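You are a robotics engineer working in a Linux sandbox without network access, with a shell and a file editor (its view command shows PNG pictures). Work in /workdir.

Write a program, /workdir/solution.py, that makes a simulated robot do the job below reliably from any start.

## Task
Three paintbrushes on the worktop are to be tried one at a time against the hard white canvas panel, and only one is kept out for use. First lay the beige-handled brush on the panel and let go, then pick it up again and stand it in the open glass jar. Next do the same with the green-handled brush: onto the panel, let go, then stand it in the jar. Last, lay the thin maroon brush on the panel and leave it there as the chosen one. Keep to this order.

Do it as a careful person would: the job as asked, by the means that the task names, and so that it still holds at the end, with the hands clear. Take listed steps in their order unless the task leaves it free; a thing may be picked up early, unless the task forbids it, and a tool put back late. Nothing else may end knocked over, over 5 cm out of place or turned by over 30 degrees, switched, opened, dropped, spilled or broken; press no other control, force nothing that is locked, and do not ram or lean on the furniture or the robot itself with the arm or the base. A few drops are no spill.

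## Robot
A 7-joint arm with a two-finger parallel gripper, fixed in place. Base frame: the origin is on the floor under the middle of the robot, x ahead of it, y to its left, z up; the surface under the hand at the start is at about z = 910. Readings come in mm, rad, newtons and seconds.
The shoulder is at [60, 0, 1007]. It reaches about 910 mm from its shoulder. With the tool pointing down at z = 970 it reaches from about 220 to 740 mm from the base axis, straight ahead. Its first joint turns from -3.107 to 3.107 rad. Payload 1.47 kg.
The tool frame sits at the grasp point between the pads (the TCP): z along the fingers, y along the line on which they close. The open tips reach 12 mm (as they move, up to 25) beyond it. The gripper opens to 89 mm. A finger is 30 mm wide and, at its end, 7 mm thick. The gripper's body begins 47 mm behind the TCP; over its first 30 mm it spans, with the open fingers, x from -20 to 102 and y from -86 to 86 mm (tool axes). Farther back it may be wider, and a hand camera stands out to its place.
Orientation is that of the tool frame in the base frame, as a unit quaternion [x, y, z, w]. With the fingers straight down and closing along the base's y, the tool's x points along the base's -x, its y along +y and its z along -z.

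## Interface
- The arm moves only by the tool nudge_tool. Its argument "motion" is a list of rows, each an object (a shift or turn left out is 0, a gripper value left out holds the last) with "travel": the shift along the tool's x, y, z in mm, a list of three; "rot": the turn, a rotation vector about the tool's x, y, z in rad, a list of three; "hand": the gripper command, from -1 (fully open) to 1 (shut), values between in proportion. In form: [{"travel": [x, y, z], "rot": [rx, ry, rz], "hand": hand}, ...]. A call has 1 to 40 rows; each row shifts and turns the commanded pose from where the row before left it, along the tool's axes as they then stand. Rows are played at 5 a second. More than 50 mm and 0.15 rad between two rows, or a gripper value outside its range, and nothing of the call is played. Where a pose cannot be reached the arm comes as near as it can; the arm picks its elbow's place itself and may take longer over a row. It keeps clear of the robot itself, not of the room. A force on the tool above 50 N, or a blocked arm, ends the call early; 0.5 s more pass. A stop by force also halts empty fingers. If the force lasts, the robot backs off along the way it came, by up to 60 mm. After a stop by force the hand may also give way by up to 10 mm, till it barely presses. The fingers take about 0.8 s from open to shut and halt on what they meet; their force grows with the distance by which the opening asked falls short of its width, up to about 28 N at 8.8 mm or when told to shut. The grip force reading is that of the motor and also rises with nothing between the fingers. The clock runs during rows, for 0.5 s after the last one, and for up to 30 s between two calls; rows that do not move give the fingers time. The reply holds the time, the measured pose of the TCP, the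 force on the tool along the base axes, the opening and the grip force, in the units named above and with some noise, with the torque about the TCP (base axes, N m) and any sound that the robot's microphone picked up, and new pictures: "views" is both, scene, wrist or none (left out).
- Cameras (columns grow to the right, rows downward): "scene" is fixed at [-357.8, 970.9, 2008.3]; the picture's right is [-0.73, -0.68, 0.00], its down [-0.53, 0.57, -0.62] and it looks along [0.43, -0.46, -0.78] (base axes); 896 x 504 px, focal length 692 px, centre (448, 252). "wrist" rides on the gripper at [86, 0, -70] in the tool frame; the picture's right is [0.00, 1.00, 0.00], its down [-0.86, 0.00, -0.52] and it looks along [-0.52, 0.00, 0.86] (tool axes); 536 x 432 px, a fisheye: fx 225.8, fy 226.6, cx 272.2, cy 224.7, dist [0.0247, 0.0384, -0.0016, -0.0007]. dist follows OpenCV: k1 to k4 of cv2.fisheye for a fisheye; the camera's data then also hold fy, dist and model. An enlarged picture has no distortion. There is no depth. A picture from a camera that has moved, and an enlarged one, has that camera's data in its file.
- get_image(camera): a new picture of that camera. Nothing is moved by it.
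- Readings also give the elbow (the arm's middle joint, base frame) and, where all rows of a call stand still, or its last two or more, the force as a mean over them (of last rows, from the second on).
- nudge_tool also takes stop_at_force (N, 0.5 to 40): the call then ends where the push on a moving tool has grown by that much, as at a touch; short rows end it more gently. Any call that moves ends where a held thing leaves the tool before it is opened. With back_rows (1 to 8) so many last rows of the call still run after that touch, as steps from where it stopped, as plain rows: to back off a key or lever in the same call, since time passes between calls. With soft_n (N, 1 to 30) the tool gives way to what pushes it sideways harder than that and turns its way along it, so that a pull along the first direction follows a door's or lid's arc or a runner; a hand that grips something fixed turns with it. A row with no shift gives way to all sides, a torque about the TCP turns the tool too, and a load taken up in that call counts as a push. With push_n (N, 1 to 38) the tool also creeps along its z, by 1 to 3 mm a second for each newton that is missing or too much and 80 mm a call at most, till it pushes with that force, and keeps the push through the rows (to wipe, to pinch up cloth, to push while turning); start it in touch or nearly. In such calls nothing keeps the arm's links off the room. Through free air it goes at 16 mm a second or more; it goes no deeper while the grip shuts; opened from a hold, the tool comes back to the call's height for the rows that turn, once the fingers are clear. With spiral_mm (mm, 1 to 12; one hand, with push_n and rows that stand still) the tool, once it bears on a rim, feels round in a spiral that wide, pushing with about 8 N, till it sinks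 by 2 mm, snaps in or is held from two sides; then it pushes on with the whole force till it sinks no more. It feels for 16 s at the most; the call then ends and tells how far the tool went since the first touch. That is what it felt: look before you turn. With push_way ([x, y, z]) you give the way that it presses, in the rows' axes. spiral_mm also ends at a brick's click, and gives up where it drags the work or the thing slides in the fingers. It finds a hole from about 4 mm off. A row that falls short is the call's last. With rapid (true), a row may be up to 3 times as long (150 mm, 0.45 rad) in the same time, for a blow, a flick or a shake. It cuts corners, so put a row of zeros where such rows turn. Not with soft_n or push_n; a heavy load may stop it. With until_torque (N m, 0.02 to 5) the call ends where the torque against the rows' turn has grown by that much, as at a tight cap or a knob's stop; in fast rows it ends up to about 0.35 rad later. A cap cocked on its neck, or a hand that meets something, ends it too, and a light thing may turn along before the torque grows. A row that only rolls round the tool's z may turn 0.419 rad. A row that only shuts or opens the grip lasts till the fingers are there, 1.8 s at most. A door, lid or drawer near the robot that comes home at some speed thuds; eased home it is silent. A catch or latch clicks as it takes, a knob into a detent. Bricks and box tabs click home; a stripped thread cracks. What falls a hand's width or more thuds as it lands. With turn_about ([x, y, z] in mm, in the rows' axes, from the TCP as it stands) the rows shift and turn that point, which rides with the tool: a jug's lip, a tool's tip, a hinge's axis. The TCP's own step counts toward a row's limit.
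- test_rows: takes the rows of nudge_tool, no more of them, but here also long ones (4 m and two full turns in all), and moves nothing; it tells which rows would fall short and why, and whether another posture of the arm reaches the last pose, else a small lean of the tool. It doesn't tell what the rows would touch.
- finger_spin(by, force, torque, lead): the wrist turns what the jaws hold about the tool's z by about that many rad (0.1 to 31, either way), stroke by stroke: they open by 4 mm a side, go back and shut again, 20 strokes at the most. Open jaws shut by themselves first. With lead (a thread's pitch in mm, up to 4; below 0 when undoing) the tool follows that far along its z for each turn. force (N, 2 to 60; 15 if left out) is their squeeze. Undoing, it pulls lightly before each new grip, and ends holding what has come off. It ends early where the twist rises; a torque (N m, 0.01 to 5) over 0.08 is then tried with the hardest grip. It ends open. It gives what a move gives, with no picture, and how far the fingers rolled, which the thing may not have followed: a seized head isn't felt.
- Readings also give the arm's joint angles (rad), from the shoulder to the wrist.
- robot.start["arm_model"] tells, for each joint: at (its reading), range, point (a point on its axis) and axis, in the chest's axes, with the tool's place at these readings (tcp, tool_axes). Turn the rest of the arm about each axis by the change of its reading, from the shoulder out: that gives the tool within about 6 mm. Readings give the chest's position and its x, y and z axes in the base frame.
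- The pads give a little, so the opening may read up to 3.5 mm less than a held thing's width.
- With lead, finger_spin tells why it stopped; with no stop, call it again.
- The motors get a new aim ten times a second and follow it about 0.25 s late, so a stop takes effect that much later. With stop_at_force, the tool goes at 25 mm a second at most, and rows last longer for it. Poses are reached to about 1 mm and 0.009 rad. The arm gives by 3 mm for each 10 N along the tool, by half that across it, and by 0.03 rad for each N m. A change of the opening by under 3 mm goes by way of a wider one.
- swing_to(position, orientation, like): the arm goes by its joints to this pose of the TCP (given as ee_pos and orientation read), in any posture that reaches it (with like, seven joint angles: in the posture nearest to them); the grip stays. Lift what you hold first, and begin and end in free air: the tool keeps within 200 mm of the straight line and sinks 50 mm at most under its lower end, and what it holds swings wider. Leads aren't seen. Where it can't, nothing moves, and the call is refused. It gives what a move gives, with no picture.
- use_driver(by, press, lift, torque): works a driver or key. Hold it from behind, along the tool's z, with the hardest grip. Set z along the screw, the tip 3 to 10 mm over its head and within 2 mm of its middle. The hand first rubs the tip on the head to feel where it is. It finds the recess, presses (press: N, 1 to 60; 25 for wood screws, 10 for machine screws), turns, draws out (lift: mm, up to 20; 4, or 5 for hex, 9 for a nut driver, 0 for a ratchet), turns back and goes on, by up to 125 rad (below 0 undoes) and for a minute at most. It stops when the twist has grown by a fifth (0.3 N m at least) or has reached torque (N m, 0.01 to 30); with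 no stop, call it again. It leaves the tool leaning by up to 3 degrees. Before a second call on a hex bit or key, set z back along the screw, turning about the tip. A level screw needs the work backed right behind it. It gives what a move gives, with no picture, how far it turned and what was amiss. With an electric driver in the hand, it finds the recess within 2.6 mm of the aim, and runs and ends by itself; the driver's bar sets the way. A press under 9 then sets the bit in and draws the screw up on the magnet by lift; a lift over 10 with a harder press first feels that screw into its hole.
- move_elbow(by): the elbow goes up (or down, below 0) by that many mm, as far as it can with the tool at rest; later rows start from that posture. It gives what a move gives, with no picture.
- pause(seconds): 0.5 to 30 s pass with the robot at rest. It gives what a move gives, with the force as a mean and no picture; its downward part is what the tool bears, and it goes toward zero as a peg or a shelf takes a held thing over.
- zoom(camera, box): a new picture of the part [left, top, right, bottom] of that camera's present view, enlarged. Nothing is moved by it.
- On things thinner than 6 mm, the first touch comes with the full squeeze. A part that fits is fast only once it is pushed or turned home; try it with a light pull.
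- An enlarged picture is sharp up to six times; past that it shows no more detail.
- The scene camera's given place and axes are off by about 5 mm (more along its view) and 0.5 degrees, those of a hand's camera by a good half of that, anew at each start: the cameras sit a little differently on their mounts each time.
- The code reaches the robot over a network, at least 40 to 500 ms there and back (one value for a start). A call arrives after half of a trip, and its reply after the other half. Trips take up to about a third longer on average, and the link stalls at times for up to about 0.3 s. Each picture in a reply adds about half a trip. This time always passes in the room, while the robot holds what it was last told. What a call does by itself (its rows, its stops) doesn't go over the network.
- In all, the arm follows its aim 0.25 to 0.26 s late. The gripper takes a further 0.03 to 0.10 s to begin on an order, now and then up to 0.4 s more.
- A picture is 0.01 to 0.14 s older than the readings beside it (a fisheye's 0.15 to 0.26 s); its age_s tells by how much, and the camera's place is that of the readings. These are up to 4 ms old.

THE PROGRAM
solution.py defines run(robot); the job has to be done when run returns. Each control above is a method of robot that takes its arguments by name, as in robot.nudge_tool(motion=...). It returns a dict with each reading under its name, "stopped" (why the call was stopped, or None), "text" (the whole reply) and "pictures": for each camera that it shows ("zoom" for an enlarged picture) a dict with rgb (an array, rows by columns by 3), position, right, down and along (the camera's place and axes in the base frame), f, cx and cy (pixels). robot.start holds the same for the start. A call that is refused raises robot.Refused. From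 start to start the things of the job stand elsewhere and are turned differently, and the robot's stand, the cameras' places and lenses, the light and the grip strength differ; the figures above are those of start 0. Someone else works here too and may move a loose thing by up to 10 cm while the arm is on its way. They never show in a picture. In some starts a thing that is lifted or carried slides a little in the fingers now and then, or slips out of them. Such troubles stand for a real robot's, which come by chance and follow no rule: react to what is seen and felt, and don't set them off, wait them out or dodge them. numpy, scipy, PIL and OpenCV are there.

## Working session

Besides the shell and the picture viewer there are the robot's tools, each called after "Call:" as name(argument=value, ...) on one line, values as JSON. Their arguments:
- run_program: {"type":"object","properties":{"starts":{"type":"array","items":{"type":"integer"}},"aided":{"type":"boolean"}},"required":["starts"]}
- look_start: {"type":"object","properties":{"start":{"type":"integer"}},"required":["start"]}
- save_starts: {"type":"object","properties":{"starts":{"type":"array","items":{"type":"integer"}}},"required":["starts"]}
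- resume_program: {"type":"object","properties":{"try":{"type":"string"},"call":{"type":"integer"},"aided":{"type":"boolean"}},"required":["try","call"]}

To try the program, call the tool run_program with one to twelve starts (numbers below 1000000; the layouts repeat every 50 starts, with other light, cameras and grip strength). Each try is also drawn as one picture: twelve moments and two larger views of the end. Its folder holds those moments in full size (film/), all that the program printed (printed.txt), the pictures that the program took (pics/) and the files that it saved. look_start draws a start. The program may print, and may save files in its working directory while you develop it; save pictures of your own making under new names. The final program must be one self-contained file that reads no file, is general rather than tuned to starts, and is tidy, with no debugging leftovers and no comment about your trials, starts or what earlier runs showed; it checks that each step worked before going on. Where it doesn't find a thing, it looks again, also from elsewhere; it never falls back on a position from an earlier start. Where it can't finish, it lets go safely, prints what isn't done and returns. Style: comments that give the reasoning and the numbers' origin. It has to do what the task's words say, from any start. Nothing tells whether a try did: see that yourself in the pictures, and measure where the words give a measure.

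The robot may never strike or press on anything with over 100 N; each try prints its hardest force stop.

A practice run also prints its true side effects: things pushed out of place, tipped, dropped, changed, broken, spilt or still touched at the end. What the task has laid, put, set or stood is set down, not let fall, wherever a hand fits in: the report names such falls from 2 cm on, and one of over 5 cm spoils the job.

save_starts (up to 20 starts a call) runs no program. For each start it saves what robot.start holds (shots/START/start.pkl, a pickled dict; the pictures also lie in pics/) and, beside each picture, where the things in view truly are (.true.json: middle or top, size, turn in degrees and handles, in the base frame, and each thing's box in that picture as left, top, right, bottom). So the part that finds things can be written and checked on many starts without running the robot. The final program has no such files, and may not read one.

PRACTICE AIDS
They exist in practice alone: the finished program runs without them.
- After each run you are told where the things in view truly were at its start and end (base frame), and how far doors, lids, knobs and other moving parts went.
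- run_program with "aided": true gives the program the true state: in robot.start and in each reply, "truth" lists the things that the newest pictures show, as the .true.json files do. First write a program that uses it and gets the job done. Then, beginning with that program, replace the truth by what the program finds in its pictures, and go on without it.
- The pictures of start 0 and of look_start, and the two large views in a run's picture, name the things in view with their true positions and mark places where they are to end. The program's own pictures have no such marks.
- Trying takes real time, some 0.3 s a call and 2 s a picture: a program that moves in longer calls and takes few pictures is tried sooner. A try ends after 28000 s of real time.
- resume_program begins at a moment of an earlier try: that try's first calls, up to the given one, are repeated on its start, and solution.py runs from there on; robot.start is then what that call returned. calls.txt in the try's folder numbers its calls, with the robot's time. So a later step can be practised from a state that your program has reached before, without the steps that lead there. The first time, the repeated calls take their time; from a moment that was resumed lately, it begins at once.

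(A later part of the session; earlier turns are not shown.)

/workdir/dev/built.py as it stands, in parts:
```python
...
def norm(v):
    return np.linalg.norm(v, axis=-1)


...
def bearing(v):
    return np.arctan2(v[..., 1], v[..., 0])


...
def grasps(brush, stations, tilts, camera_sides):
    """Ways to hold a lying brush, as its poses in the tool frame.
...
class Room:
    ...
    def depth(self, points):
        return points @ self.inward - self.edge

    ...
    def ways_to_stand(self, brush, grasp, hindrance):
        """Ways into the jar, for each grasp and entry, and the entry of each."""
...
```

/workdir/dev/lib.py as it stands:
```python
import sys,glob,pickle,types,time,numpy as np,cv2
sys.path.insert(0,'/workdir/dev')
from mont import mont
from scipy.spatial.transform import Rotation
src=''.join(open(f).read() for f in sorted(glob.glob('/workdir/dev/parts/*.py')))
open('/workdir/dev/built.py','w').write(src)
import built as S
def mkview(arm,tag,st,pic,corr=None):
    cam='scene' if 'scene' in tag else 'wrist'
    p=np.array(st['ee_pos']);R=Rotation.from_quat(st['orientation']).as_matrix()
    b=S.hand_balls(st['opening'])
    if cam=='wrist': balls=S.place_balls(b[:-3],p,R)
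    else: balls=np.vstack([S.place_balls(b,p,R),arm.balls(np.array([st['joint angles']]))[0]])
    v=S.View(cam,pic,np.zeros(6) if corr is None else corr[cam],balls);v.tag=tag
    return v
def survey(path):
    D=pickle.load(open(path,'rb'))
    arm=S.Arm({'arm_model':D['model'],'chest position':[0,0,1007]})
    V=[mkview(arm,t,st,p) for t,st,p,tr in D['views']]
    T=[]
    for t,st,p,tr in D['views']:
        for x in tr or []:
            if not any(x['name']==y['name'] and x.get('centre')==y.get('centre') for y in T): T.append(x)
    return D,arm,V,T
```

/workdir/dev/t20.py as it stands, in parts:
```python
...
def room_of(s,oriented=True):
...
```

```bash
cd /workdir/dev; export OMP_NUM_THREADS=1; cat > t29.py <<'E'
from t20 import *
st,room=room_of(int(sys.argv[1]));b=S.BEIGE_BRUSH
print(room.jar,room.depth(room.jar),[np.round(c) for c in room.bystanders if S.norm(np.array(c[:2])-room.jar[:2])<200])
out=S.bearing(room.jar-room.arm.shoulder);print('outward',np.degrees(out),'inward',np.degrees(S.bearing(room.inward)))
for side in (1,-1):
  for t in (0,20,35,45):
    for s in (20,33,46):
        o=S.grasps(b,(s,),(t,),(side,));w,e=room.ways_to_stand(b,o,0*S.COMPASS)
        d={}
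        for k in range(len(w.cost)):
            key=(round(np.degrees(e.azimuth[k]-out)),round(np.degrees(e.toward[k]-e.azimuth[k])));d[key]=min(d.get(key,99),w.cost[k])
        print(side,t,s,' '.join('%d/%d:%.1f'%(*k,v) for k,v in sorted(d.items()))[:260])
E
python t29.py 7; python looks.py 009_start7/look10 009_start7/look12 009_start7/look13; cut -c1-150 ../runs/009_start7/log.txt | sed -n '/STAND_IN_JAR beige/,/TRY_ON/p'
```

```text
[459. 739. 910.] 573.1139238614838 [array([ 357.,  627.,   28.,  910., 1030.]), array([ 373.,  650.,   28.,  910., 1030.]), array([ 351.,  619.,   21., 1030., 1136.]), array([ 364.,  637.,   21., 1030., 1136.]), array([ 376.,  655.,   21., 1030., 1136.]), array([ 389.,  673.,   21., 1030., 1136.]), array([529., 593.,  32., 910., 963.])]
outward 61.63779635551609 inward 45.0
1 0 20 
1 0 33 30/225:5.0
1 0 46 30/225:3.8
1 20 20 30/225:4.2
1 20 33 30/225:3.3 45/135:4.9
1 20 46 30/225:2.9 45/135:4.6
1 35 20 30/225:2.2
1 35 33 30/225:1.6 45/180:2.7
1 35 46 30/225:1.5 45/135:3.9 45/180:1.5
1 45 20 
1 45 33 
1 45 46 
-1 0 20 
-1 0 33 30/225:3.3 45/135:3.7 45/225:4.1
-1 0 46 30/225:2.3 45/135:3.8 45/180:3.0
-1 20 20 30/225:3.2 45/135:3.2
-1 20 33 30/225:1.9 45/135:3.3
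-1 20 46 30/225:1.4 45/135:3.1
-1 35 20 30/225:2.2
-1 35 33 30/225:1.6 45/180:1.4
-1 35 46 30/225:1.3 45/135:3.7 45/180:1.2
-1 45 20 
-1 45 33 
-1 45 46 
 107.4 STAND_IN_JAR beige brush
 109.9   nudge [316.7 298.1 1030.6] F [0.1 0.7 -0.1] open 32.4 0.1 
 115.8   swing [291 311 1034] [0.3 -0.5 0.9 2.3 -0.3 1.2 1.6]  
 116.9   look07
 116.9   lying_brush beige 0.91 [334 289 921] yaw 153 tilt 0 err [0 -1 -0] yaw 154 tilt 9
 120.3   look08
 120.3   lying_brush beige 0.90 [334 290 921] yaw 153 tilt 0 err [0 -0 -0] yaw 154 tilt 9
 128.5   nudge [292.0 312.5 942.9] F [0.7 0.0 0.0] open 32.4 0.0 stopped in row 12: TOUCH
 132.8   nudge [293.6 312.3 944.0] F [0.0 -0.6 0.6] open 12.7 28.2 
 136.7   look09
 136.7   held_brush beige 0.88 station 36 (slid -0) pivot 0.5 yaw 153 tilt -1 err [0 -1 -1] yaw 153 tilt 8 TRUE-in-hand [24.7 0.6 44.9]
 141.0   swing [309 333 1099] [0.4 -0.4 0.3 2.1 0.4 1.3 1.0]  
 142.4   swing [353 407 1146] [0.0 0.0 0.6 1.7 0.7 1.5 1.0]  
 143.9   swing [406 501 1185] [-0.1 0.6 1.0 1.3 0.7 1.4 1.4]  
 145.6   swing [488 650 1203] [0.6 0.8 0.5 0.8 0.9 1.0 1.8] dq 0.55 
 146.7   look10
 146.7   held_brush beige 0.90 station 37 (slid -1) pivot 0.8 yaw -74 tilt 73 err [-2 1 -2] yaw -73 tilt 108 TRUE-in-hand [24.7 -0.2 44.5]
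 146.7   jar 0.37 [460 738 910] err [1 -1 0] yaw -140 tilt 0
 149.9   look11
 149.9   held_brush beige 0.90 station 37 (slid -0) pivot -0.2 yaw -73 tilt 72 err [-2 1 -2] yaw -73 tilt 109 TRUE-in-hand [24.6 0.2 44.6]
 149.9   jar 0.37 [460 738 910] err [1 -1 0] yaw -140 tilt 0
 166.4   nudge [477.4 690.7 1063.5] F [0.0 0.5 -0.1] open 12.1 28.3 stopped in row 18: TOUCH
 167.6   look12
 167.6   jar 0.13 [461 742 910] err [2 3 0] yaw -140 tilt 0
 167.6   held_brush beige 0.85 station 37 (slid 0) pivot -0.5 yaw -74 tilt 71 err [-2 1 -1] yaw -74 tilt 109 TRUE-in-hand [24.2 0.5 45.3]
 169.9   nudge [476.9 691.5 1063.6] F [-0.2 0.4 1.3] open 32.2 0.1 
 173.7   look13
 173.7   standing_brush beige 0.85 [463 719 1022] yaw -80 tilt 65 err [-1 2 -1] yaw -79 tilt 114
 173.7 TRY_ON_PANEL green brush
```

View /workdir/dev/m.png

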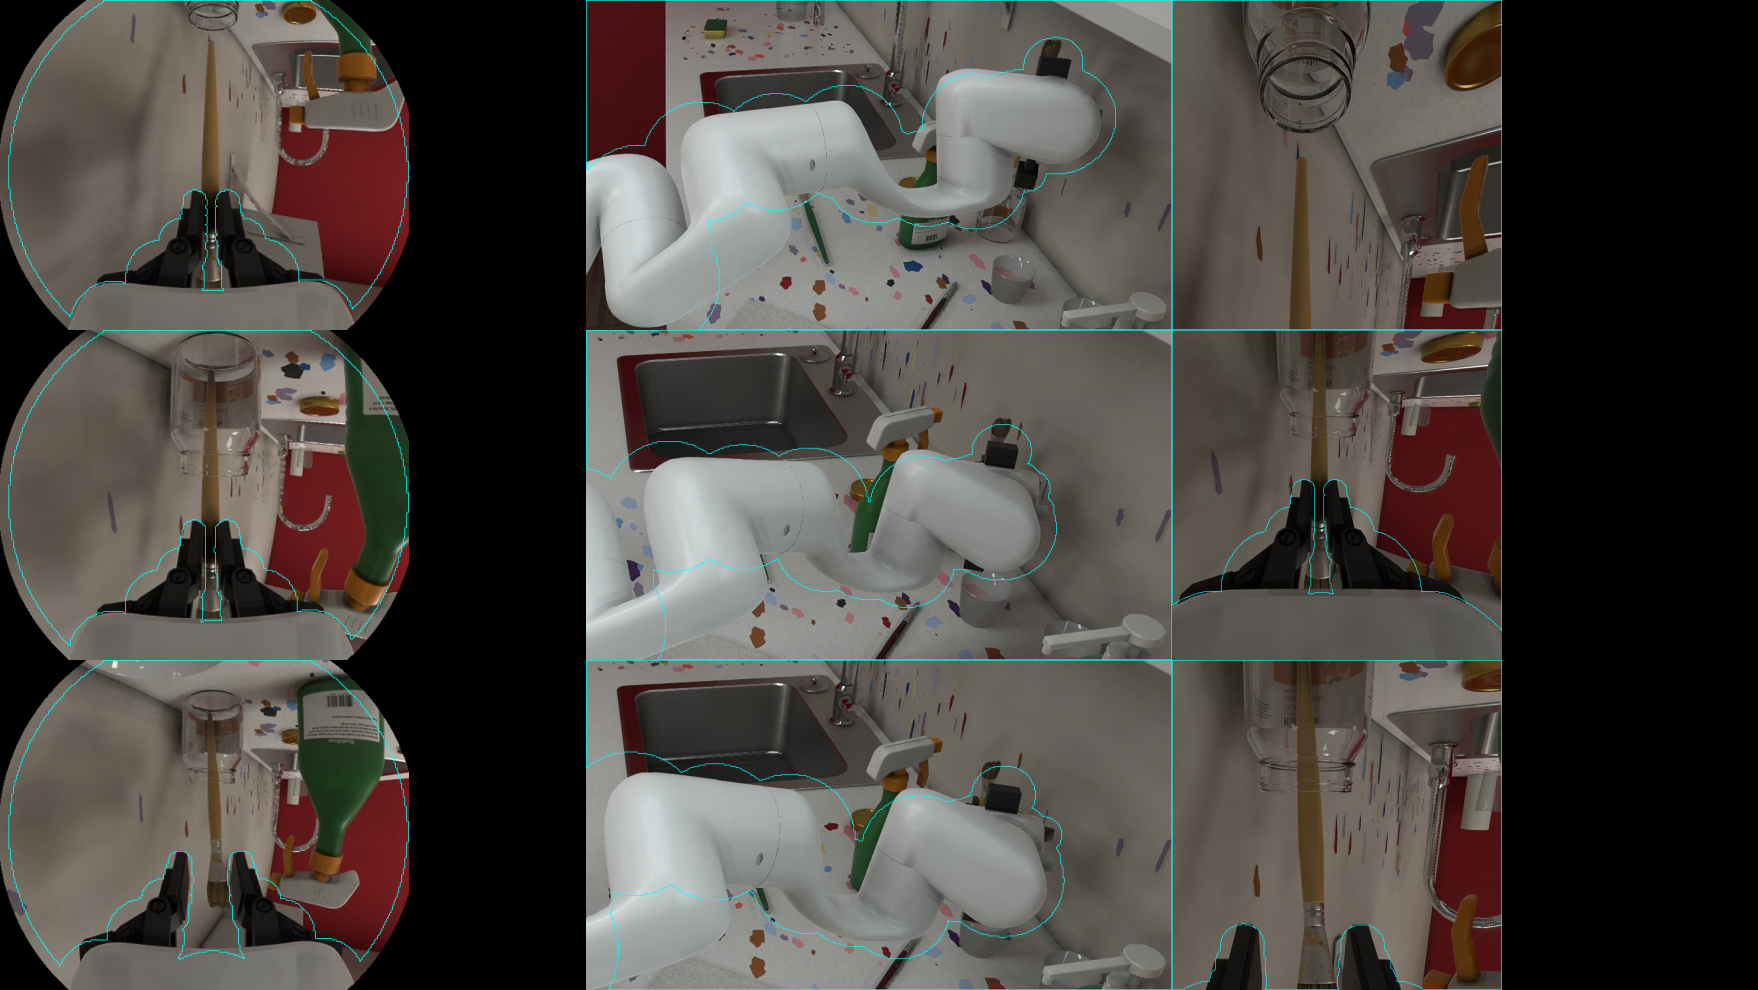

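```bash
cd /workdir/dev && ls && cat build.sh && wc -l parts/*.py && cat parts/1_base.py
```

```text
a.txt
b.txt
build.sh
built.py
collect.py
debug.py
geo.py
kin.py
lib.py
looks.py
m.png
m2.png
mont.py
old_5_job.py
parts
prep.py
s1.png
s2.png
s3.png
sheet.py
t1.py
t10.py
t11.py
t12.py
t13.py
t14.py
t15.py
t16.py
t17.py
t18.py
t19.py
t2.py
t20.py
t21.py
t22.py
t23.py
t24.py
t25.py
t26.py
t27.py
t28.py
t29.py
t3.py
t4.py
t5.py
t6.py
t7.py
t8.py
t9.py
#!/bin/sh
cd /workdir/dev
if [ "$1" = final ]; then cat parts/*.py > ../solution.py; else cat parts/*.py debug.py > ../solution.py; fi
python -m py_compile ../solution.py && wc -l ../solution.py
  392 parts/1_base.py
  361 parts/2_find.py
  321 parts/3_plan.py
   67 parts/4_hand.py
  431 parts/5_job.py
 1572 total
"""Try three paintbrushes on a canvas panel: stand two in a jar, leave the third.

The hand first surveys the worktop and calibrates both cameras on its paint
splashes. Every later step is planned against a model of what was seen, looked
at again just before contact, ended by touch, and checked in new pictures.

Lengths are in mm and angles in rad, in the base frame unless noted otherwise.
"""

import copy
import itertools
from collections import namedtuple

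import cv2
import numpy as np
from scipy.optimize import least_squares
from scipy.spatial.transform import Rotation

# ----------------------------------------------------------------------------
# Dimensions. The worktop's height and the gripper's figures are from the task's
# description; the sizes of things and furniture are measured in pictures.
# ----------------------------------------------------------------------------

TOP = 910.0                  # height of the worktop
WALL = 620.0                 # from the worktop's front edge to the wall
SHELF, SHELF_Z = 375.0, 1380.0   # the shelf's front, from that edge, and its underside
PANEL = (178.0, 127.0, 4.0)  # length, width, thickness
JAR_RADIUS, JAR_RIM, JAR_FLOOR = 36.0, TOP + 103.0, TOP + 4.0
JAR_MOUTH = 24.5             # inner radius of the neck
FULL_OPENING = 89.0
UP = np.array([0.0, 0.0, 1.0])


class Setback(Exception):
    """A step did not work out; the job looks around and tries it again."""


class Lost(Setback):
    """A thing is nowhere to be seen, from any side."""


# ----------------------------------------------------------------------------
# Geometry. All of it works on single vectors and on stacks of them alike.
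# ----------------------------------------------------------------------------

def norm(v):
    return np.linalg.norm(v, axis=-1)


def unit(v):
    return v / np.maximum(norm(v), 1e-9)[..., None]


def heading(angle):
    """Level unit vector at this angle from the base's x."""
    return np.stack([np.cos(angle), np.sin(angle), np.zeros_like(angle)], -1)


def bearing(v):
    return np.arctan2(v[..., 1], v[..., 0])


def at_height(p, z):
    return np.asarray(p, float) * [1, 1, 0] + np.multiply.outer(z, UP)


def apply(R, v):
    return np.einsum("...ij,...j->...i", R, v)


def turn_between(R0, R1):
    """Rotation vector, in base axes, that takes R0 to R1."""
    return Rotation.from_matrix(R1 @ np.swapaxes(R0, -1, -2)).as_rotvec()


def ramp(x, low, high):
    return np.clip((x - low) / (high - low), 0, 1)


def combinations(*options):
    """Every combination of the options, as one array for each of them."""
    return [np.array(column) for column in zip(*itertools.product(*options))]


# ----------------------------------------------------------------------------
# The arm
# ----------------------------------------------------------------------------

def tip_reach(opening):
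    """How far the fingertips stand beyond the TCP.

    The fingers swing on 55 mm links; this gives the stated 12 mm when open and
    25 mm when nearly shut.
    """
    return np.sqrt(55.0 ** 2 - (opening / 2 - 9.0) ** 2) - 30.0


def hand_balls(opening):
    """The hand as balls (x, y, z, radius) in the tool frame, the pads first."""
    half, tip = opening / 2, tip_reach(opening)
    pads = [(x, side * (half + 5.5), tip - back, 5.5)
            for side in (1, -1) for x in (-9, 0, 9) for back in (6, 15, 24)]
    links = [(x, side * y, z, r) for side in (1, -1) for x, y, z, r in (
        (-6, half + 11, tip - 38, 11), (6, half + 11, tip - 38, 11),
        (0, half + 19, tip - 58, 18), (0, 0.65 * half + 41, 0.6 * tip - 76, 18),
        (0, 29, -68, 24), (0, 20, -97, 35), (0, 15, -126, 39), (0, 44, -160, 14))]
    body = [(0, 0, -68, 24), (0, 0, -160, 44), (-45, 0, -95, 29)]
    camera = [(91, 0, -78, 20), (68, 0, -92, 12), (48, 0, -108, 12)]
    return np.array(pads + links + body + camera, float)


PAD_BALLS = 18
PAD = np.array([0.0, 0.0, 18.0])   # where the pads hold what they took off a surface
CAMERA = np.array([86.0, 0.0, -70.0])


def place_balls(balls, p, R):
    """Balls given in the tool frame, for tool poses p, R."""
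    centres = p[..., None, :] + balls[..., :3] @ np.swapaxes(R, -1, -2)
    radii = np.broadcast_to(balls[..., 3:], centres.shape[:-1] + (1,))
    return np.concatenate([centres, radii], -1)


class Arm:
    """Kinematics from robot.start["arm_model"], for stacks of postures."""

    def __init__(self, start):
        model, chest = start["arm_model"], np.array(start["chest position"])
        self.rest = np.array(model["at"])
        self.low, self.high = np.array(model["range"]).T
        self.axes = unit(np.array(model["axis"], float))
        self.points = np.array(model["point"]) + chest
        self.tcp = np.array(model["tcp"]) + chest
        self.tool = np.array(model["tool_axes"]).T
        self.shoulder = self.points[1]

    def forward(self, q):
        """TCP, tool axes, and each joint's point and axis."""
        R = np.broadcast_to(np.eye(3), (len(q), 3, 3))
        shift, points, axes = np.zeros((len(q), 3)), [], []
        for point, axis, angle in zip(self.points, self.axes, (q - self.rest).T):
            points.append(R @ point + shift)
            axes.append(R @ axis)
            K, angle = np.cross(np.eye(3), axis), angle[:, None, None]
            R = R @ (np.eye(3) + np.sin(angle) * K + (1 - np.cos(angle)) * (K @ K))
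            shift = points[-1] - R @ point
        return R @ self.tcp + shift, R @ self.tool, np.stack(points, 1), np.stack(axes, 1)

    def solve(self, p, R, q, rounds):
        """Postures for the poses by least joint motion, as nudge_tool finds them.

        With R = None the tool may turn as it likes.
        """
        lever = 300.0    # weighs mm against rad: about the length of a link
        for _ in range(rounds):
            tcp, tool, points, axes = self.forward(q)
            error = np.hstack([(p - tcp) / lever, turn_between(tool, tool if R is None else R)])
            J = np.concatenate([np.cross(axes, tcp[:, None] - points) / lever, axes], -1)
            if R is None:
                J[..., 3:] *= 0.1
            gram = np.swapaxes(J, 1, 2) @ J + 1e-3 * np.eye(6)
            step = (J @ np.linalg.solve(gram, error[..., None]))[..., 0]
            q = q + step / np.maximum(1, np.abs(step).max(1, keepdims=True) / 0.5)
        return q, norm(error) < 0.005

    def postures(self, p, R):
        """Several postures for each pose: the index of the pose, and the joints."""
        index, swivel, wrist = combinations(range(len(p)), (-0.8, 0.0, 0.8), (0.9, -0.7))
        q = np.tile([0, 0.2, 0, 1.5, 0, 0, 0.0], (len(index), 1))
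        q[:, 0] = bearing(p[index] - 200 * R[index, :, 2] - self.shoulder) + swivel
        q[:, 2], q[:, 5] = -swivel, wrist
        # Start the last joint at the roll that suits the pose best.
        spin = np.swapaxes(self.forward(q)[1], 1, 2) @ R[index]
        q[:, 6] = np.arctan2(spin[:, 1, 0] - spin[:, 0, 1], spin[:, 0, 0] + spin[:, 1, 1])
        q, found = self.solve(p[index], R[index], q, 22)
        middle = (self.low + self.high) / 2
        q = (q - middle + np.pi) % (2 * np.pi) + middle - np.pi
        found &= self.slack(q) > 0
        return index[found], q[found]

    def slack(self, q):
        """How far the joints are from their stops, and the elbow from stretched or folded."""
        stops = np.minimum(q - self.low, self.high - q).min(-1) - 0.12
        return np.minimum(stops, np.minimum(q[..., 3] - 0.22, 2.75 - q[..., 3]))

    def balls(self, q):
        """The links as balls, sized from pictures of the arm."""
        _, _, P, A = self.forward(q)
        wrist, forearm = P[:, 4], A[:, 4]
        crown, flange = P[:, 6] - 95 * A[:, 6], P[:, 6] - 30 * A[:, 6]
        links = [(P[:, 1], P[:, 2] - 50 * A[:, 3], 70),
                 (P[:, 3] - 70 * A[:, 3], P[:, 3] + 20 * A[:, 3], 60),
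                 (wrist - 280 * forearm, wrist - 140 * forearm, 52),
                 (wrist - 110 * forearm - 35 * A[:, 5], wrist - 60 * A[:, 5], 46),
                 (wrist, crown, 49), (wrist, flange, 46), (crown, flange, 46)]
        return np.stack([np.column_stack([a + t * (b - a), np.full(len(q), radius)])
                         for a, b, radius in links for t in (0, 0.5, 1)], 1)


# ----------------------------------------------------------------------------
# Pictures
# ----------------------------------------------------------------------------

def interpolate(image, pixels):
    """An image's values at these pixels; 0 outside it."""
    flat = pixels.astype(np.float32).reshape(-1, 2)
    # remap wants a map of under 32767 columns, so the list is folded into rows.
    folded = np.resize(flat, (len(flat) // 1024 + 1, 1024, 2))
    values = cv2.remap(np.asarray(image, np.float32), folded, None, cv2.INTER_LINEAR)
    values = values.reshape((-1,) + image.shape[2:])[:len(flat)]
    return values.reshape(pixels.shape[:-1] + image.shape[2:])


class Lens:
    """Where a camera is and how it maps points to pixels."""

    def __init__(self, data, correction):
        self.data = data
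        self.fisheye = data.get("model") == "fisheye"
        self.focal = np.array([data["f"], data.get("fy", data["f"])])
        self.centre = np.array([data["cx"], data["cy"]])
        self.size = np.array(data["rgb"].shape[1::-1])
        self.correct(correction)

    def correct(self, correction):
        """Shift and turn the stated pose, along the camera's own axes."""
        stated = np.column_stack([self.data[k] for k in ("right", "down", "along")])
        self.position = self.data["position"] + stated @ correction[:3]
        self.axes = stated @ Rotation.from_rotvec(correction[3:]).as_matrix()

    def bend(self, angle):
        """A fisheye's picture radius, in focal lengths, for an angle off its axis."""
        return angle * np.polyval([*self.data["dist"][::-1], 1], angle ** 2)

    def project(self, points):
        local = (points - self.position) @ self.axes
        flat, depth = local[..., :2], local[..., 2]
        if self.fisheye:
            angle = np.arctan2(norm(flat), depth)
            flat, valid = unit(flat) * self.bend(angle)[..., None], angle < 1.1
        else:
            flat, valid = flat / np.maximum(depth, 1)[..., None], depth > 1
        return np.where(valid[..., None], self.centre + self.focal * flat, -1e4)

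    def rays(self, pixels):
        flat = (pixels - self.centre) / self.focal
        if self.fisheye:
            table = np.linspace(0, 1.5, 300)
            angle = np.interp(norm(flat), self.bend(table), table)
            flat = unit(flat) * np.tan(angle)[..., None]
        return unit(flat @ self.axes[:, :2].T + self.axes[:, 2])

    def on_level(self, pixels, z):
        rays = self.rays(pixels)
        return self.position + rays * ((z - self.position[2]) / rays[..., 2:])


class View(Lens):
    """A picture, with the parts masked that the robot itself covers."""

    def __init__(self, camera, data, correction, robot_balls):
        super().__init__(data, correction)
        self.camera = camera
        self.matches = {}
        pixels = np.stack(np.meshgrid(*[np.arange(0.5, n, 2) for n in self.size]), -1)
        rays, centres = self.rays(pixels), robot_balls[:, :3] - self.position
        # A ball hides the rays within its cone; 2 mm are added for the model's error.
        cone = np.sqrt(np.maximum(norm(centres) ** 2 - (robot_balls[:, 3] + 2) ** 2, 1))
        free = (rays @ centres.T < cone).all(-1) & (rays @ self.axes[:, 2] > np.cos(1.08))
        self.free = cv2.resize(free.astype(np.float32), tuple(self.size))
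        # Colours are kept as log ratios to the worktop's white, the commonest bright
        # colour. That takes out each camera's exposure and cast.
        rgb = data["rgb"].astype(np.float32) + 8
        room = rgb[::2, ::2][free] if free.any() else rgb[0]
        grey = room.min(1)
        low, high = np.percentile(grey, (65, 92))
        self.shade = np.log(rgb / np.median(room[(grey >= low) & (grey <= high)], 0))

    def match(self, colour):
        """How well each pixel fits the colour, from 0 to 1."""
        if colour not in self.matches:
            red, green, blue = np.moveaxis(self.shade, 2, 0)
            chroma = (red - (green + blue) / 2) + 0.866j * (green - blue)
            chroma = chroma * np.exp(-1j * np.radians(colour.hue))
            light = self.shade.mean(2)
            fit = (ramp(chroma.real, 0.3 * colour.strength, colour.strength)
                   * ramp(colour.spread * chroma.real + 0.08 - np.abs(chroma.imag), 0, 0.08)
                   * ramp(light - colour.darkest, 0, 0.2) * ramp(colour.lightest - light, 0, 0.3))
            self.matches[colour] = fit.astype(np.float32)
        return self.matches[colour]

    def sample(self, image, points):
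        return interpolate(image, self.project(points))

    def sees(self, points):
        return self.sample(self.free, points) > 0.99


class Grid:
    """A level raster of points about a centre, for pictures seen from straight above."""

    def __init__(self, centre, along, half_sizes, step):
        self.step, self.along, self.across = step, along, np.cross(UP, along)
        a, b = np.meshgrid(*[np.arange(-h, h + step, step) for h in half_sizes])
        self.flat = (at_height(centre, 0.0) + a[..., None] * along
                     + b[..., None] * self.across)

    def points(self, z):
        return self.flat + z * UP

    def point(self, column, row, z):
        steps = np.multiply.outer(column, self.along) + np.multiply.outer(row, self.across)
        return self.flat[0, 0] + self.step * steps + z * UP

    def sample(self, image, points):
        axes = np.column_stack([self.along, self.across]) / self.step
        return interpolate(image, (points - self.flat[0, 0]) @ axes)


def find_front_edge(views):
    """The worktop's front edge: its inward normal and its distance from the base.

    It is the longest straight line with the dark floor on the robot's side and
    the white top beyond.
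    """
    angles, distances = np.radians(np.arange(-180, 180)), np.arange(150, 560, 4.0)
    inward, along = heading(angles), heading(angles + np.pi / 2)
    points = (inward[:, None, None] * distances[:, None, None] + TOP * UP
              + along[:, None, None] * np.arange(-500, 501, 20.0)[:, None])
    rise = 0
    for view in views:
        white = view.sample(np.minimum(np.exp(view.shade.min(2)), 1), points)
        seen = view.sees(points)
        rise = rise + ((white[:, 4:] - white[:, :-4]) * (seen[:, 4:] & seen[:, :-4])).sum(2)
    a, d = np.unravel_index(np.argmax(rise), rise.shape)
    return inward[a], distances[d + 2]


def match_splashes(views, grid):
    """Pixels that show the same spot of the worktop, for each pair of views."""
    half, reach = 16, 24     # in grid steps; the reach covers the scene camera's error
    points = grid.points(TOP)
    maps = [cv2.GaussianBlur(v.sample(v.shade, points), (0, 0), 1) for v in views]
    box = np.ones((2 * half + 5,) * 2, np.uint8)
    whole = [cv2.erode(np.uint8(v.sees(points)), box, borderValue=0) for v in views]
    pairs = []
    for i, j in itertools.combinations(range(len(views)), 2):
        room = np.pad((whole[i] & whole[j])[half + reach:-half - reach,
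                                            half + reach:-half - reach], half + reach)
        corners = cv2.goodFeaturesToTrack(maps[i].mean(2), 80, 0.02, half, mask=room,
                                          blockSize=half)
        found = []
        for x, y in [] if corners is None else corners[:, 0].astype(int):
            patch = maps[i][y - half:y + half + 1, x - half:x + half + 1]
            area = maps[j][y - half - reach:y + half + reach + 1,
                           x - half - reach:x + half + reach + 1]
            fit = cv2.matchTemplate(area, patch, cv2.TM_CCOEFF_NORMED)
            _, best, _, (u, v) = cv2.minMaxLoc(fit[1:-1, 1:-1])
            if best > 0.92:
                # A parabola through the peak and its neighbours refines the match.
                du, dv = [(c - a) / (2 * (2 * b - a - c) + 1e-9)
                          for a, b, c in (fit[v + 1, u:u + 3], fit[v:v + 3, u + 1])]
                found.append((x, y, x + u + 1 + du - reach, y + v + 1 + dv - reach))
        if found:
            x0, y0, x1, y1 = np.array(found).T
            pairs.append((views[i], views[i].project(grid.point(x0, y0, TOP)),
                          views[j], views[j].project(grid.point(x1, y1, TOP))))
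    return pairs


def calibrate(views, grid):
    """Corrections to both cameras' poses that make all views agree on the worktop."""
    # The stated errors: 5 mm and 0.5 degrees (more along the view), the hand's half that.
    spread = np.array([3, 3, 3, .005, .005, .005, 5, 5, 10, .009, .009, .009])
    pairs = match_splashes(views, grid)

    def corrections(x):
        return {"wrist": (x * spread)[:6], "scene": (x * spread)[6:]}

    def misfit(x):
        for view in views:
            view.correct(corrections(x)[view.camera])
        gaps = [(a.on_level(pa, TOP) - b.on_level(pb, TOP))[:, :2].ravel()
                for a, pa, b, pb in pairs]
        return np.concatenate(gaps + [0.5 * x])

    # The wide first pass finds the basin; the second drops matches on raised things.
    x = np.zeros(12)
    for scale in (4.0, 0.6):
        x = least_squares(misfit, x, loss="cauchy", f_scale=scale).x
    misfit(x)
    return corrections(x)
```

```bash
cd /workdir/dev && cat parts/2_find.py
```

```text
# ----------------------------------------------------------------------------
# Finding things. Each finder scores a shape against all given views at once, so
# glare or a hidden part in one view does no harm.
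# ----------------------------------------------------------------------------

# Hue in degrees, its tolerance as a slope, the chroma that counts in full, and
# the limits of lightness; all in the log ratios of View.shade.
Colour = namedtuple("Colour", "hue spread strength darkest lightest")
BEIGE = Colour(42, 0.12, 0.42, -1.1, 0.3)
GREEN = Colour(143, 0.35, 0.30, -2.6, 0.0)
MAROON = Colour(0, 0.35, 0.10, -2.6, -0.25)
ORANGE = Colour(35, 0.15, 0.90, -1.9, 0.1)

# Outline: the radius at distances from the brush's middle, from tail to bristles.
# The coloured handle ends at the ferrule.
Brush = namedtuple("Brush", "name colour stations radii ferrule")
FLAT = (-120, -50, 0, 20, 53, 65, 93, 120), (3.0, 5.2, 6.5, 6.8, 5.2, 5.2, 9.5, 11.0), 53
THIN = (-100, -50, 0, 20, 54, 86, 100), (2.0, 3.1, 4.1, 4.3, 3.4, 2.6, 2.6), 54
BEIGE_BRUSH = Brush("beige brush", BEIGE, *FLAT)
GREEN_BRUSH = Brush("green brush", GREEN, *FLAT)
MAROON_BRUSH = Brush("maroon brush", MAROON, *THIN)
BRUSHES = BEIGE_BRUSH, GREEN_BRUSH, MAROON_BRUSH    # in the task's order

# A brush's middle and its axis toward the bristles, or the panel's middle and
# its long side.
Pose = namedtuple("Pose", "centre axis")

RANDOM = np.random.default_rng(0)
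STAY = 0.05    # added to a score where the thing was last seen, as it is mostly still there


def radius_at(brush, s):
    return np.interp(s, brush.stations, brush.radii)


def along(pose, s):
    """Points at these distances along the axis."""
    return pose.centre[..., None, :] + np.asarray(s)[:, None] * pose.axis[..., None, :]


def stands(pose):
    return pose.axis[2] > 0.5


def station(grasp):
    """Where on a brush the pads are, for its pose in the tool frame."""
    return ((PAD - grasp.centre) * grasp.axis).sum(-1)


def climb(score, guesses, steps):
    """The best parameters near the guesses, by a random search that narrows."""
    for scale in (1.0, 1.0, 0.6, 0.35, 0.2, 0.1):
        best = guesses[np.argsort(-score(guesses))[:6]]
        noise = RANDOM.normal(size=(30,) + best.shape) * np.multiply(steps, scale)
        guesses = np.vstack([best, *(best + noise)])
    return guesses[np.argmax(score(guesses))]


def peaks(score, count, radius):
    """The highest (column, row, value) of a map, at least radius cells apart."""
    score, found = score.astype(np.float32), []
    for _ in range(count):
        _, value, _, place = cv2.minMaxLoc(score)
        found.append((*place, value))
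        cv2.circle(score, place, int(radius), -1.0, -1)
    return found


def blend(views, points, read):
    """Mean of read(view) over the views that see each point."""
    total, count = 0, 0
    for view in views:
        seen = view.sees(points)
        total, count = total + seen * read(view), count + seen
    # The added half view keeps what only one view shows from counting in full.
    return total / (count + 0.5)


def brush_evidence(brush, views, pose, pads=None):
    """A score for placing a brush at the poses, and the share of its handle that fits.

    The handle has to have its colour, with none of it on either side. The head
    has to stand out from its sides, which tells it from the tail. The steps at
    the tail, the ferrule and the bristles' tip fix the place along the axis.
    """
    tail, tip = brush.stations[0], brush.stations[-1]
    inward = np.array([5, 1.5, -1.5, -5])
    parts = [np.linspace(tail + 4, brush.ferrule - 4, 24), tail + inward, brush.ferrule - inward,
             np.linspace(brush.ferrule + 12, tip - 8, 6), tip - 1 - inward]
    s, cuts = np.concatenate(parts), np.cumsum([len(part) for part in parts])
    radius, axis = radius_at(brush, s)[:, None], along(pose, s)
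    # Three points across the brush and one on each side of it. The ferrule's edge
    # is a ring, so there they are raised onto the surface that faces the camera.
    offsets = np.hstack([radius * [-0.6, 0, 0.6], (radius + 2.5) * [-1, 1]])
    lifts = radius * [0.8, 1, 0.8, 0, 0] * (np.abs(s - brush.ferrule) < 6)[:, None]
    direction = pose.axis[..., None, :]
    score = shown = visible = 0
    for view in views:
        side = unit(np.cross(direction, axis - view.position))
        points = (axis[..., None, :] + offsets[..., None] * side[..., None, :]
                  + lifts[..., None] * np.cross(direction, side)[..., None, :])
        pixels = view.project(points)
        colour = interpolate(view.match(brush.colour), pixels)
        shade = interpolate(view.shade, pixels)
        handle = colour[..., :3].mean(-1) - colour[..., 3:].max(-1)
        if pads is not None:
            # Within 24 mm of the pads the handle is nearly black; only the ferrule stays grey.
            grey = ramp(shade.mean(-1), -1.6, -1.2) * ramp(np.ptp(shade, axis=-1), 0.6, 0.35)
            handle = np.where(norm(axis - pads) < 24, 1 - grey[..., :3].mean(-1), handle)
        contrast = norm(shade[..., :3, None, :] - shade[..., None, 3:, :]).min(-1).mean(-1)
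        fit = np.where(np.arange(len(s)) < cuts[2], handle, ramp(contrast, 0.15, 0.6))
        fits, seen = np.split(fit, cuts[:-1], -1), np.split(view.sees(axis), cuts[:-1], -1)
        # Means rather than sums, or a pose would gain by sliding into view.
        for k, weight in ((0, 1.0), (3, 0.25)):
            score = score + weight * (fits[k] * seen[k]).sum(-1) / (seen[k].sum(-1) + 1)
        for k, weight in ((1, 0.35), (2, 0.35), (4, 0.2)):
            step = fits[k] @ [0.5, 0.5, -0.5, -0.5]
            score = score + weight * (step - 0.25) * seen[k].all(-1)
        shown, visible = shown + (fits[0] * seen[0]).sum(-1), visible + seen[0].sum(-1)
    return score, shown / (visible + 4)


def over_panel(panel, point, margin):
    offset = point - panel.centre
    return ((np.abs(offset @ panel.axis) < PANEL[0] / 2 - margin)
            & (np.abs(offset @ np.cross(UP, panel.axis)) < PANEL[1] / 2 - margin))


def find_lying_brush(brush, views, grid, panel):
    """A brush that lies on the worktop or on the panel."""
    rest = TOP + radius_at(brush, 20)
    colour = colour_at(views, brush.colour, grid.points(rest + PANEL[2] / 2))
    # A bar as long as the handle, less its flanks, is tried in every direction.
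    angles, bar = np.radians(np.arange(0, 180, 4)), Grid(0 * UP, grid.along, (80, 80), grid.step)
    scores = []
    for angle in angles:
        length, width = np.abs(bar.flat @ heading(angle)), np.abs(bar.flat @ heading(angle + np.pi / 2))
        core, flank = (length < 75) & (width < 4), (length < 75) & (width > 9) & (width < 15)
        scores.append(cv2.filter2D(colour, -1, core / core.sum() - flank / flank.sum()))
    scores = np.array(scores)
    lines = [(*grid.point(column, row, 0.0)[:2], angles[scores[:, row, column].argmax()])
             for column, row, _ in peaks(scores.max(0), 4, 40 / grid.step)]

    def pose_of(x):
        raised = PANEL[2] * over_panel(panel, at_height(x, TOP), 0)
        return Pose(at_height(x, rest + raised), heading(x[..., 2]))

    # The first pass settles the line; the second, the place on it and the way round.
    for _ in range(2):
        guesses = [np.add(line, shift * heading(line[2]) + flip * UP)
                   for line in lines for shift in range(-90, 91, 3) for flip in (0, np.pi)]
        best = climb(lambda x: brush_evidence(brush, views, pose_of(x))[0],
                     np.array(guesses), (2, 2, 0.025))
        lines = [best]
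    return pose_of(best), brush_evidence(brush, views, pose_of(best))[1]


def find_held_brush(brush, views, grasp, p, R):
    """How a brush sits in the fingers now, in the tool frame.

    Between the flat pads it can slide, shift and pivot in the tool's x-z plane.
    """
    grip = grasp.centre + station(grasp) * grasp.axis
    normal = np.cross([0, 1, 0], grasp.axis)

    def in_hand(x):
        slide, shift, pivot, aside = np.moveaxis(x[..., None], -2, 0)
        axis = np.cos(pivot) * grasp.axis + np.sin(pivot) * normal
        reach = slide - station(grasp)
        return Pose(grip + shift * normal + reach * axis + aside * [0, 1, 0], axis)

    def evidence(x):
        held = in_hand(x)
        return brush_evidence(brush, views, Pose(p + held.centre @ R.T, held.axis @ R.T), p + R @ PAD)

    # The hand's camera lies in that plane and hardly sees a pivot. Where the
    # scene camera doesn't either, a slight pull keeps the grasp as it was.
    def score(x):
        return evidence(x)[0] - 0.05 * norm(x / (15, 3, 0.08, 3))

    # The grasp as it was is refined first, then weighed against slides and pivots.
    best = climb(score, np.zeros((1, 4)), (2, 1, 0.015, 0.7))
    changes = combinations(range(-48, 49, 3), (0,), np.arange(-15, 16) * 0.025, (0,))
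    best = climb(score, best + np.column_stack(changes), (2, 1, 0.015, 0.7))
    return in_hand(best * (1, 1, 1, 0)), evidence(best)[1]


def standing_pose(brush, jar, offsets):
    """A brush in the jar, from where its tail is on the floor and its handle in the mouth."""
    def within(offset, radius):
        return (offset * np.minimum(1, radius / (norm(offset) + 1e-9))[..., None]) @ np.eye(2, 3)

    tail = at_height(jar, JAR_FLOOR) + within(offsets[..., :2], JAR_RADIUS - 3)
    axis = unit(at_height(jar, JAR_RIM) + within(offsets[..., 2:], JAR_MOUTH - 2) - tail)
    return Pose(tail - brush.stations[0] * axis, axis)


def find_standing_brush(brush, views, jar):
    def evidence(x):
        return brush_evidence(brush, views, standing_pose(brush, jar, x))

    a, b = combinations(*[np.radians(np.arange(0, 360, 10))] * 2)
    guesses = np.hstack([29 * heading(a)[:, :2], 18 * heading(b)[:, :2]])
    best = climb(lambda x: evidence(x)[0], guesses, (4, 4, 2, 2))
    # Half of the handle is behind glass, which washes its colour out.
    return standing_pose(brush, jar, best), 2 * evidence(best)[1]


def edge_directions(views, grid, z, full, thin_lines=False):
    """Edges in the level z as complex numbers of twice their normal's angle.

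    Doubling makes both sides of a line add up. A contrast of `full` for each
    grid step counts in full, so that bold splashes don't outweigh faint edges.
    """
    points = grid.points(z)

    def read(view):
        light = view.sample(view.shade.mean(2), points)
        if thin_lines:
            disc = cv2.getStructuringElement(cv2.MORPH_ELLIPSE, (5, 5))
            light = cv2.morphologyEx(light, cv2.MORPH_BLACKHAT, disc)
        light = cv2.GaussianBlur(light, (0, 0), 0.7)
        slope = (cv2.Sobel(light, -1, 1, 0) + 1j * cv2.Sobel(light, -1, 0, 1)) / 8
        return slope ** 2 / (np.abs(slope) ** 2 + full ** 2)

    return blend(views, points, read)


def correlate(image, template):
    """Agreement of a real or complex map with a template, at each place."""
    return sum(cv2.filter2D(np.float32(part(image)), -1, np.float32(part(template)),
                            borderType=cv2.BORDER_CONSTANT)
               for part in (np.real, np.imag) if part(template).any())


def plane(half, step):
    """Places about a template's middle, as complex numbers."""
    ticks = np.arange(-(half // step), half // step + 1) * step
    return ticks + 1j * ticks[:, None]


def bell(distance, width):
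    """A band along an outline, with a sum of 1."""
    band = np.exp(-0.5 * (distance / width) ** 2)
    return band / band.sum()


def ring_score(views, grid, rings, full, thin_lines):
    """How well each place fits as the middle of level rings, given as (height, radius)."""
    place = plane(40, grid.step)
    return np.mean([correlate(edge_directions(views, grid, TOP + height, full, thin_lines),
                              bell(np.abs(place) - radius, 1.4) * np.exp(2j * np.angle(place)))
                    for height, radius in rings], 0)


def find_jar(views, grid, last=None):
    """The glass shows as thin dark rings at its rim and at the bead below it."""
    score = ring_score(views, grid, ((102, 26), (88, 28)), 0.04, True)
    if last is not None:
        score += STAY * (norm(grid.points(TOP) - last) < 10)
    (column, row, value), = peaks(score, 1, 0)
    return grid.point(column, row, TOP), value


def find_panel(views, grid, last=None):
    """The panel is as white as the worktop: it is four faint edges around a blank."""
    points = grid.points(TOP + PANEL[2] / 2)
    edges = edge_directions(views, grid, TOP + PANEL[2] / 2, 0.015)
    seen = blend(views, points, lambda view: 1.0)
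    dark = blend(views, points, lambda view: ramp(view.sample(view.shade.min(2), points), -0.6, -0.9))
    blank = (seen > 0) * np.maximum(1 - 0.6 * np.abs(edges) - dark, 0)
    # The best place for each turn of the outline is a first guess.
    place = plane(115, grid.step)
    guesses = [(*last.centre[:2], bearing(last.axis))] if last else []
    for angle in np.radians(np.arange(0, 180, 3)):
        turned = place * np.exp(-1j * angle)
        a, b = np.abs(turned.real) - PANEL[0] / 2, np.abs(turned.imag) - PANEL[1] / 2
        outside = np.maximum(a, b)
        outline = (bell(outside, 1.5) - bell(outside + 6, 1.5)) * np.sign(a - b) * np.exp(2j * angle)
        fit = correlate(edges, outline) * correlate(blank, (outside < -5) / np.sum(outside < -5))
        guesses += [(*grid.point(column, row, 0.0)[:2], bearing(grid.along) + angle)
                    for column, row, _ in peaks(fit, 3, 20)]
    # Points on the four sides and inside, as complex numbers along and across the panel.
    normals, t = 1j ** np.arange(4)[:, None], np.linspace(-0.95, 0.95, 24)
    sides = normals * (np.array([PANEL[:2], PANEL[1::-1]] * 2) / 2 @ [np.ones(24), 1j * t])
    inside = (80 * t[::2] + 55j * t[::2, None]).ravel()

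    def score(x):
        turn = np.exp(1j * x[:, 2, None, None])

        def at(image, local):
            spot = x[:, 0, None, None] + 1j * x[:, 1, None, None] + turn * local
            return grid.sample(image, np.stack([spot.real, spot.imag, 0 * spot.real], -1))

        def edge(local):
            expected = (turn * normals * np.exp(-1j * bearing(grid.along))) ** 2
            return at(edges.real, local) * expected.real + at(edges.imag, local) * expected.imag

        # No such edge may run just inside, which keeps the fit off the panel's shadow.
        fit = (edge(sides) - np.maximum(edge(sides - 4.5 * normals), 0)).mean(-1)
        # The roots make four faint sides worth more than two bold ones.
        fit = np.sqrt(np.maximum(fit, 0) / (at(seen, sides).mean(-1) + 0.2)).mean(-1) ** 2
        stays = last and ((norm(x[:, :2] - last.centre[:2]) < 10)
                          & (np.abs(heading(x[:, 2]) @ last.axis) > 0.995))
        return fit * at(blank, inside).mean((1, 2)) + (STAY * stays if last else 0)

    best = climb(score, np.array(guesses), (1.5, 1.5, 0.015))
    return Pose(at_height(best, TOP + PANEL[2]), heading(best[2])), score(best[None])[0]


def colour_at(views, colour, points):
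    return blend(views, points, lambda view: view.sample(view.match(colour), points))


def column_score(views, grid, slices):
    """How well each place fits a stack of discs, given as (colour, height, radius)."""
    place, score = plane(40, grid.step), 1
    for colour, height, radius in slices:
        disc = np.abs(place) < radius
        score = score * correlate(colour_at(views, colour, grid.points(TOP + height)), disc / disc.sum())
    return np.maximum(score, 0) ** (1 / len(slices))


def cylinder(centre, radius, bottom, top):
    """An upright obstacle, with its heights counted from the worktop."""
    return (*centre[:2], radius, TOP + bottom, TOP + top)


def find_bystanders(views, grid, jar):
    """Cylinders around the things that stand higher than a fingertip."""
    cylinders, taken = [], [jar]

    def claim(score, least):
        # Two things can't stand within 55 mm of each other.
        for place in taken:
            score = score * (norm(grid.points(TOP) - place) > 55)
        (column, row, value), = peaks(score, 1, 0)
        if value > least:
            taken.append(grid.point(column, row, TOP))
        return taken[-1:] if value > least else []

    for mister in claim(column_score(views, grid, ((GREEN, 70, 25), (GREEN, 100, 25),
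                                                   (GREEN, 130, 14), (ORANGE, 162, 14))), 0.2):
        # Its orange trigger and nozzle tell which way its flat body and head lie.
        ways = heading(np.radians(np.arange(0, 360, 5)))
        marks = [colour_at(views, ORANGE, mister + out * ways + height * UP)
                 for out, height in ((42, 162), (42, 175), (40, 186), (52, 214))]
        way = ways[np.argmax(cv2.blur(np.sum(marks, 0), (1, 3)))]
        cylinders += [cylinder(mister + out * way, 28, 0, 120) for out in (-14, 14)]
        cylinders += [cylinder(mister + out * way, 21, 120, 226) for out in (-24, -2, 20, 42)]
    for pump in claim(column_score(views, grid, ((GREEN, 90, 40), (GREEN, 115, 40))), 0.2):
        # Its white spout can't be told from the wall, so it gets room on all sides.
        cylinders += [cylinder(pump, 48, 0, 200), cylinder(pump, 78, 165, 200)]
    for stamp in claim(column_score(views, grid, ((BEIGE, 15, 14), (BEIGE, 62, 12))), 0.2):
        cylinders += [cylinder(stamp, 35, 0, 25), cylinder(stamp, 20, 0, 80)]
    cups = ring_score(views, grid, ((52, 30), (1, 22)), 0.02, False)
    for cup in claim(cups, 0.15) + claim(cups, 0.15):
        cylinders.append(cylinder(cup, 32, 0, 53))
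    return cylinders
```

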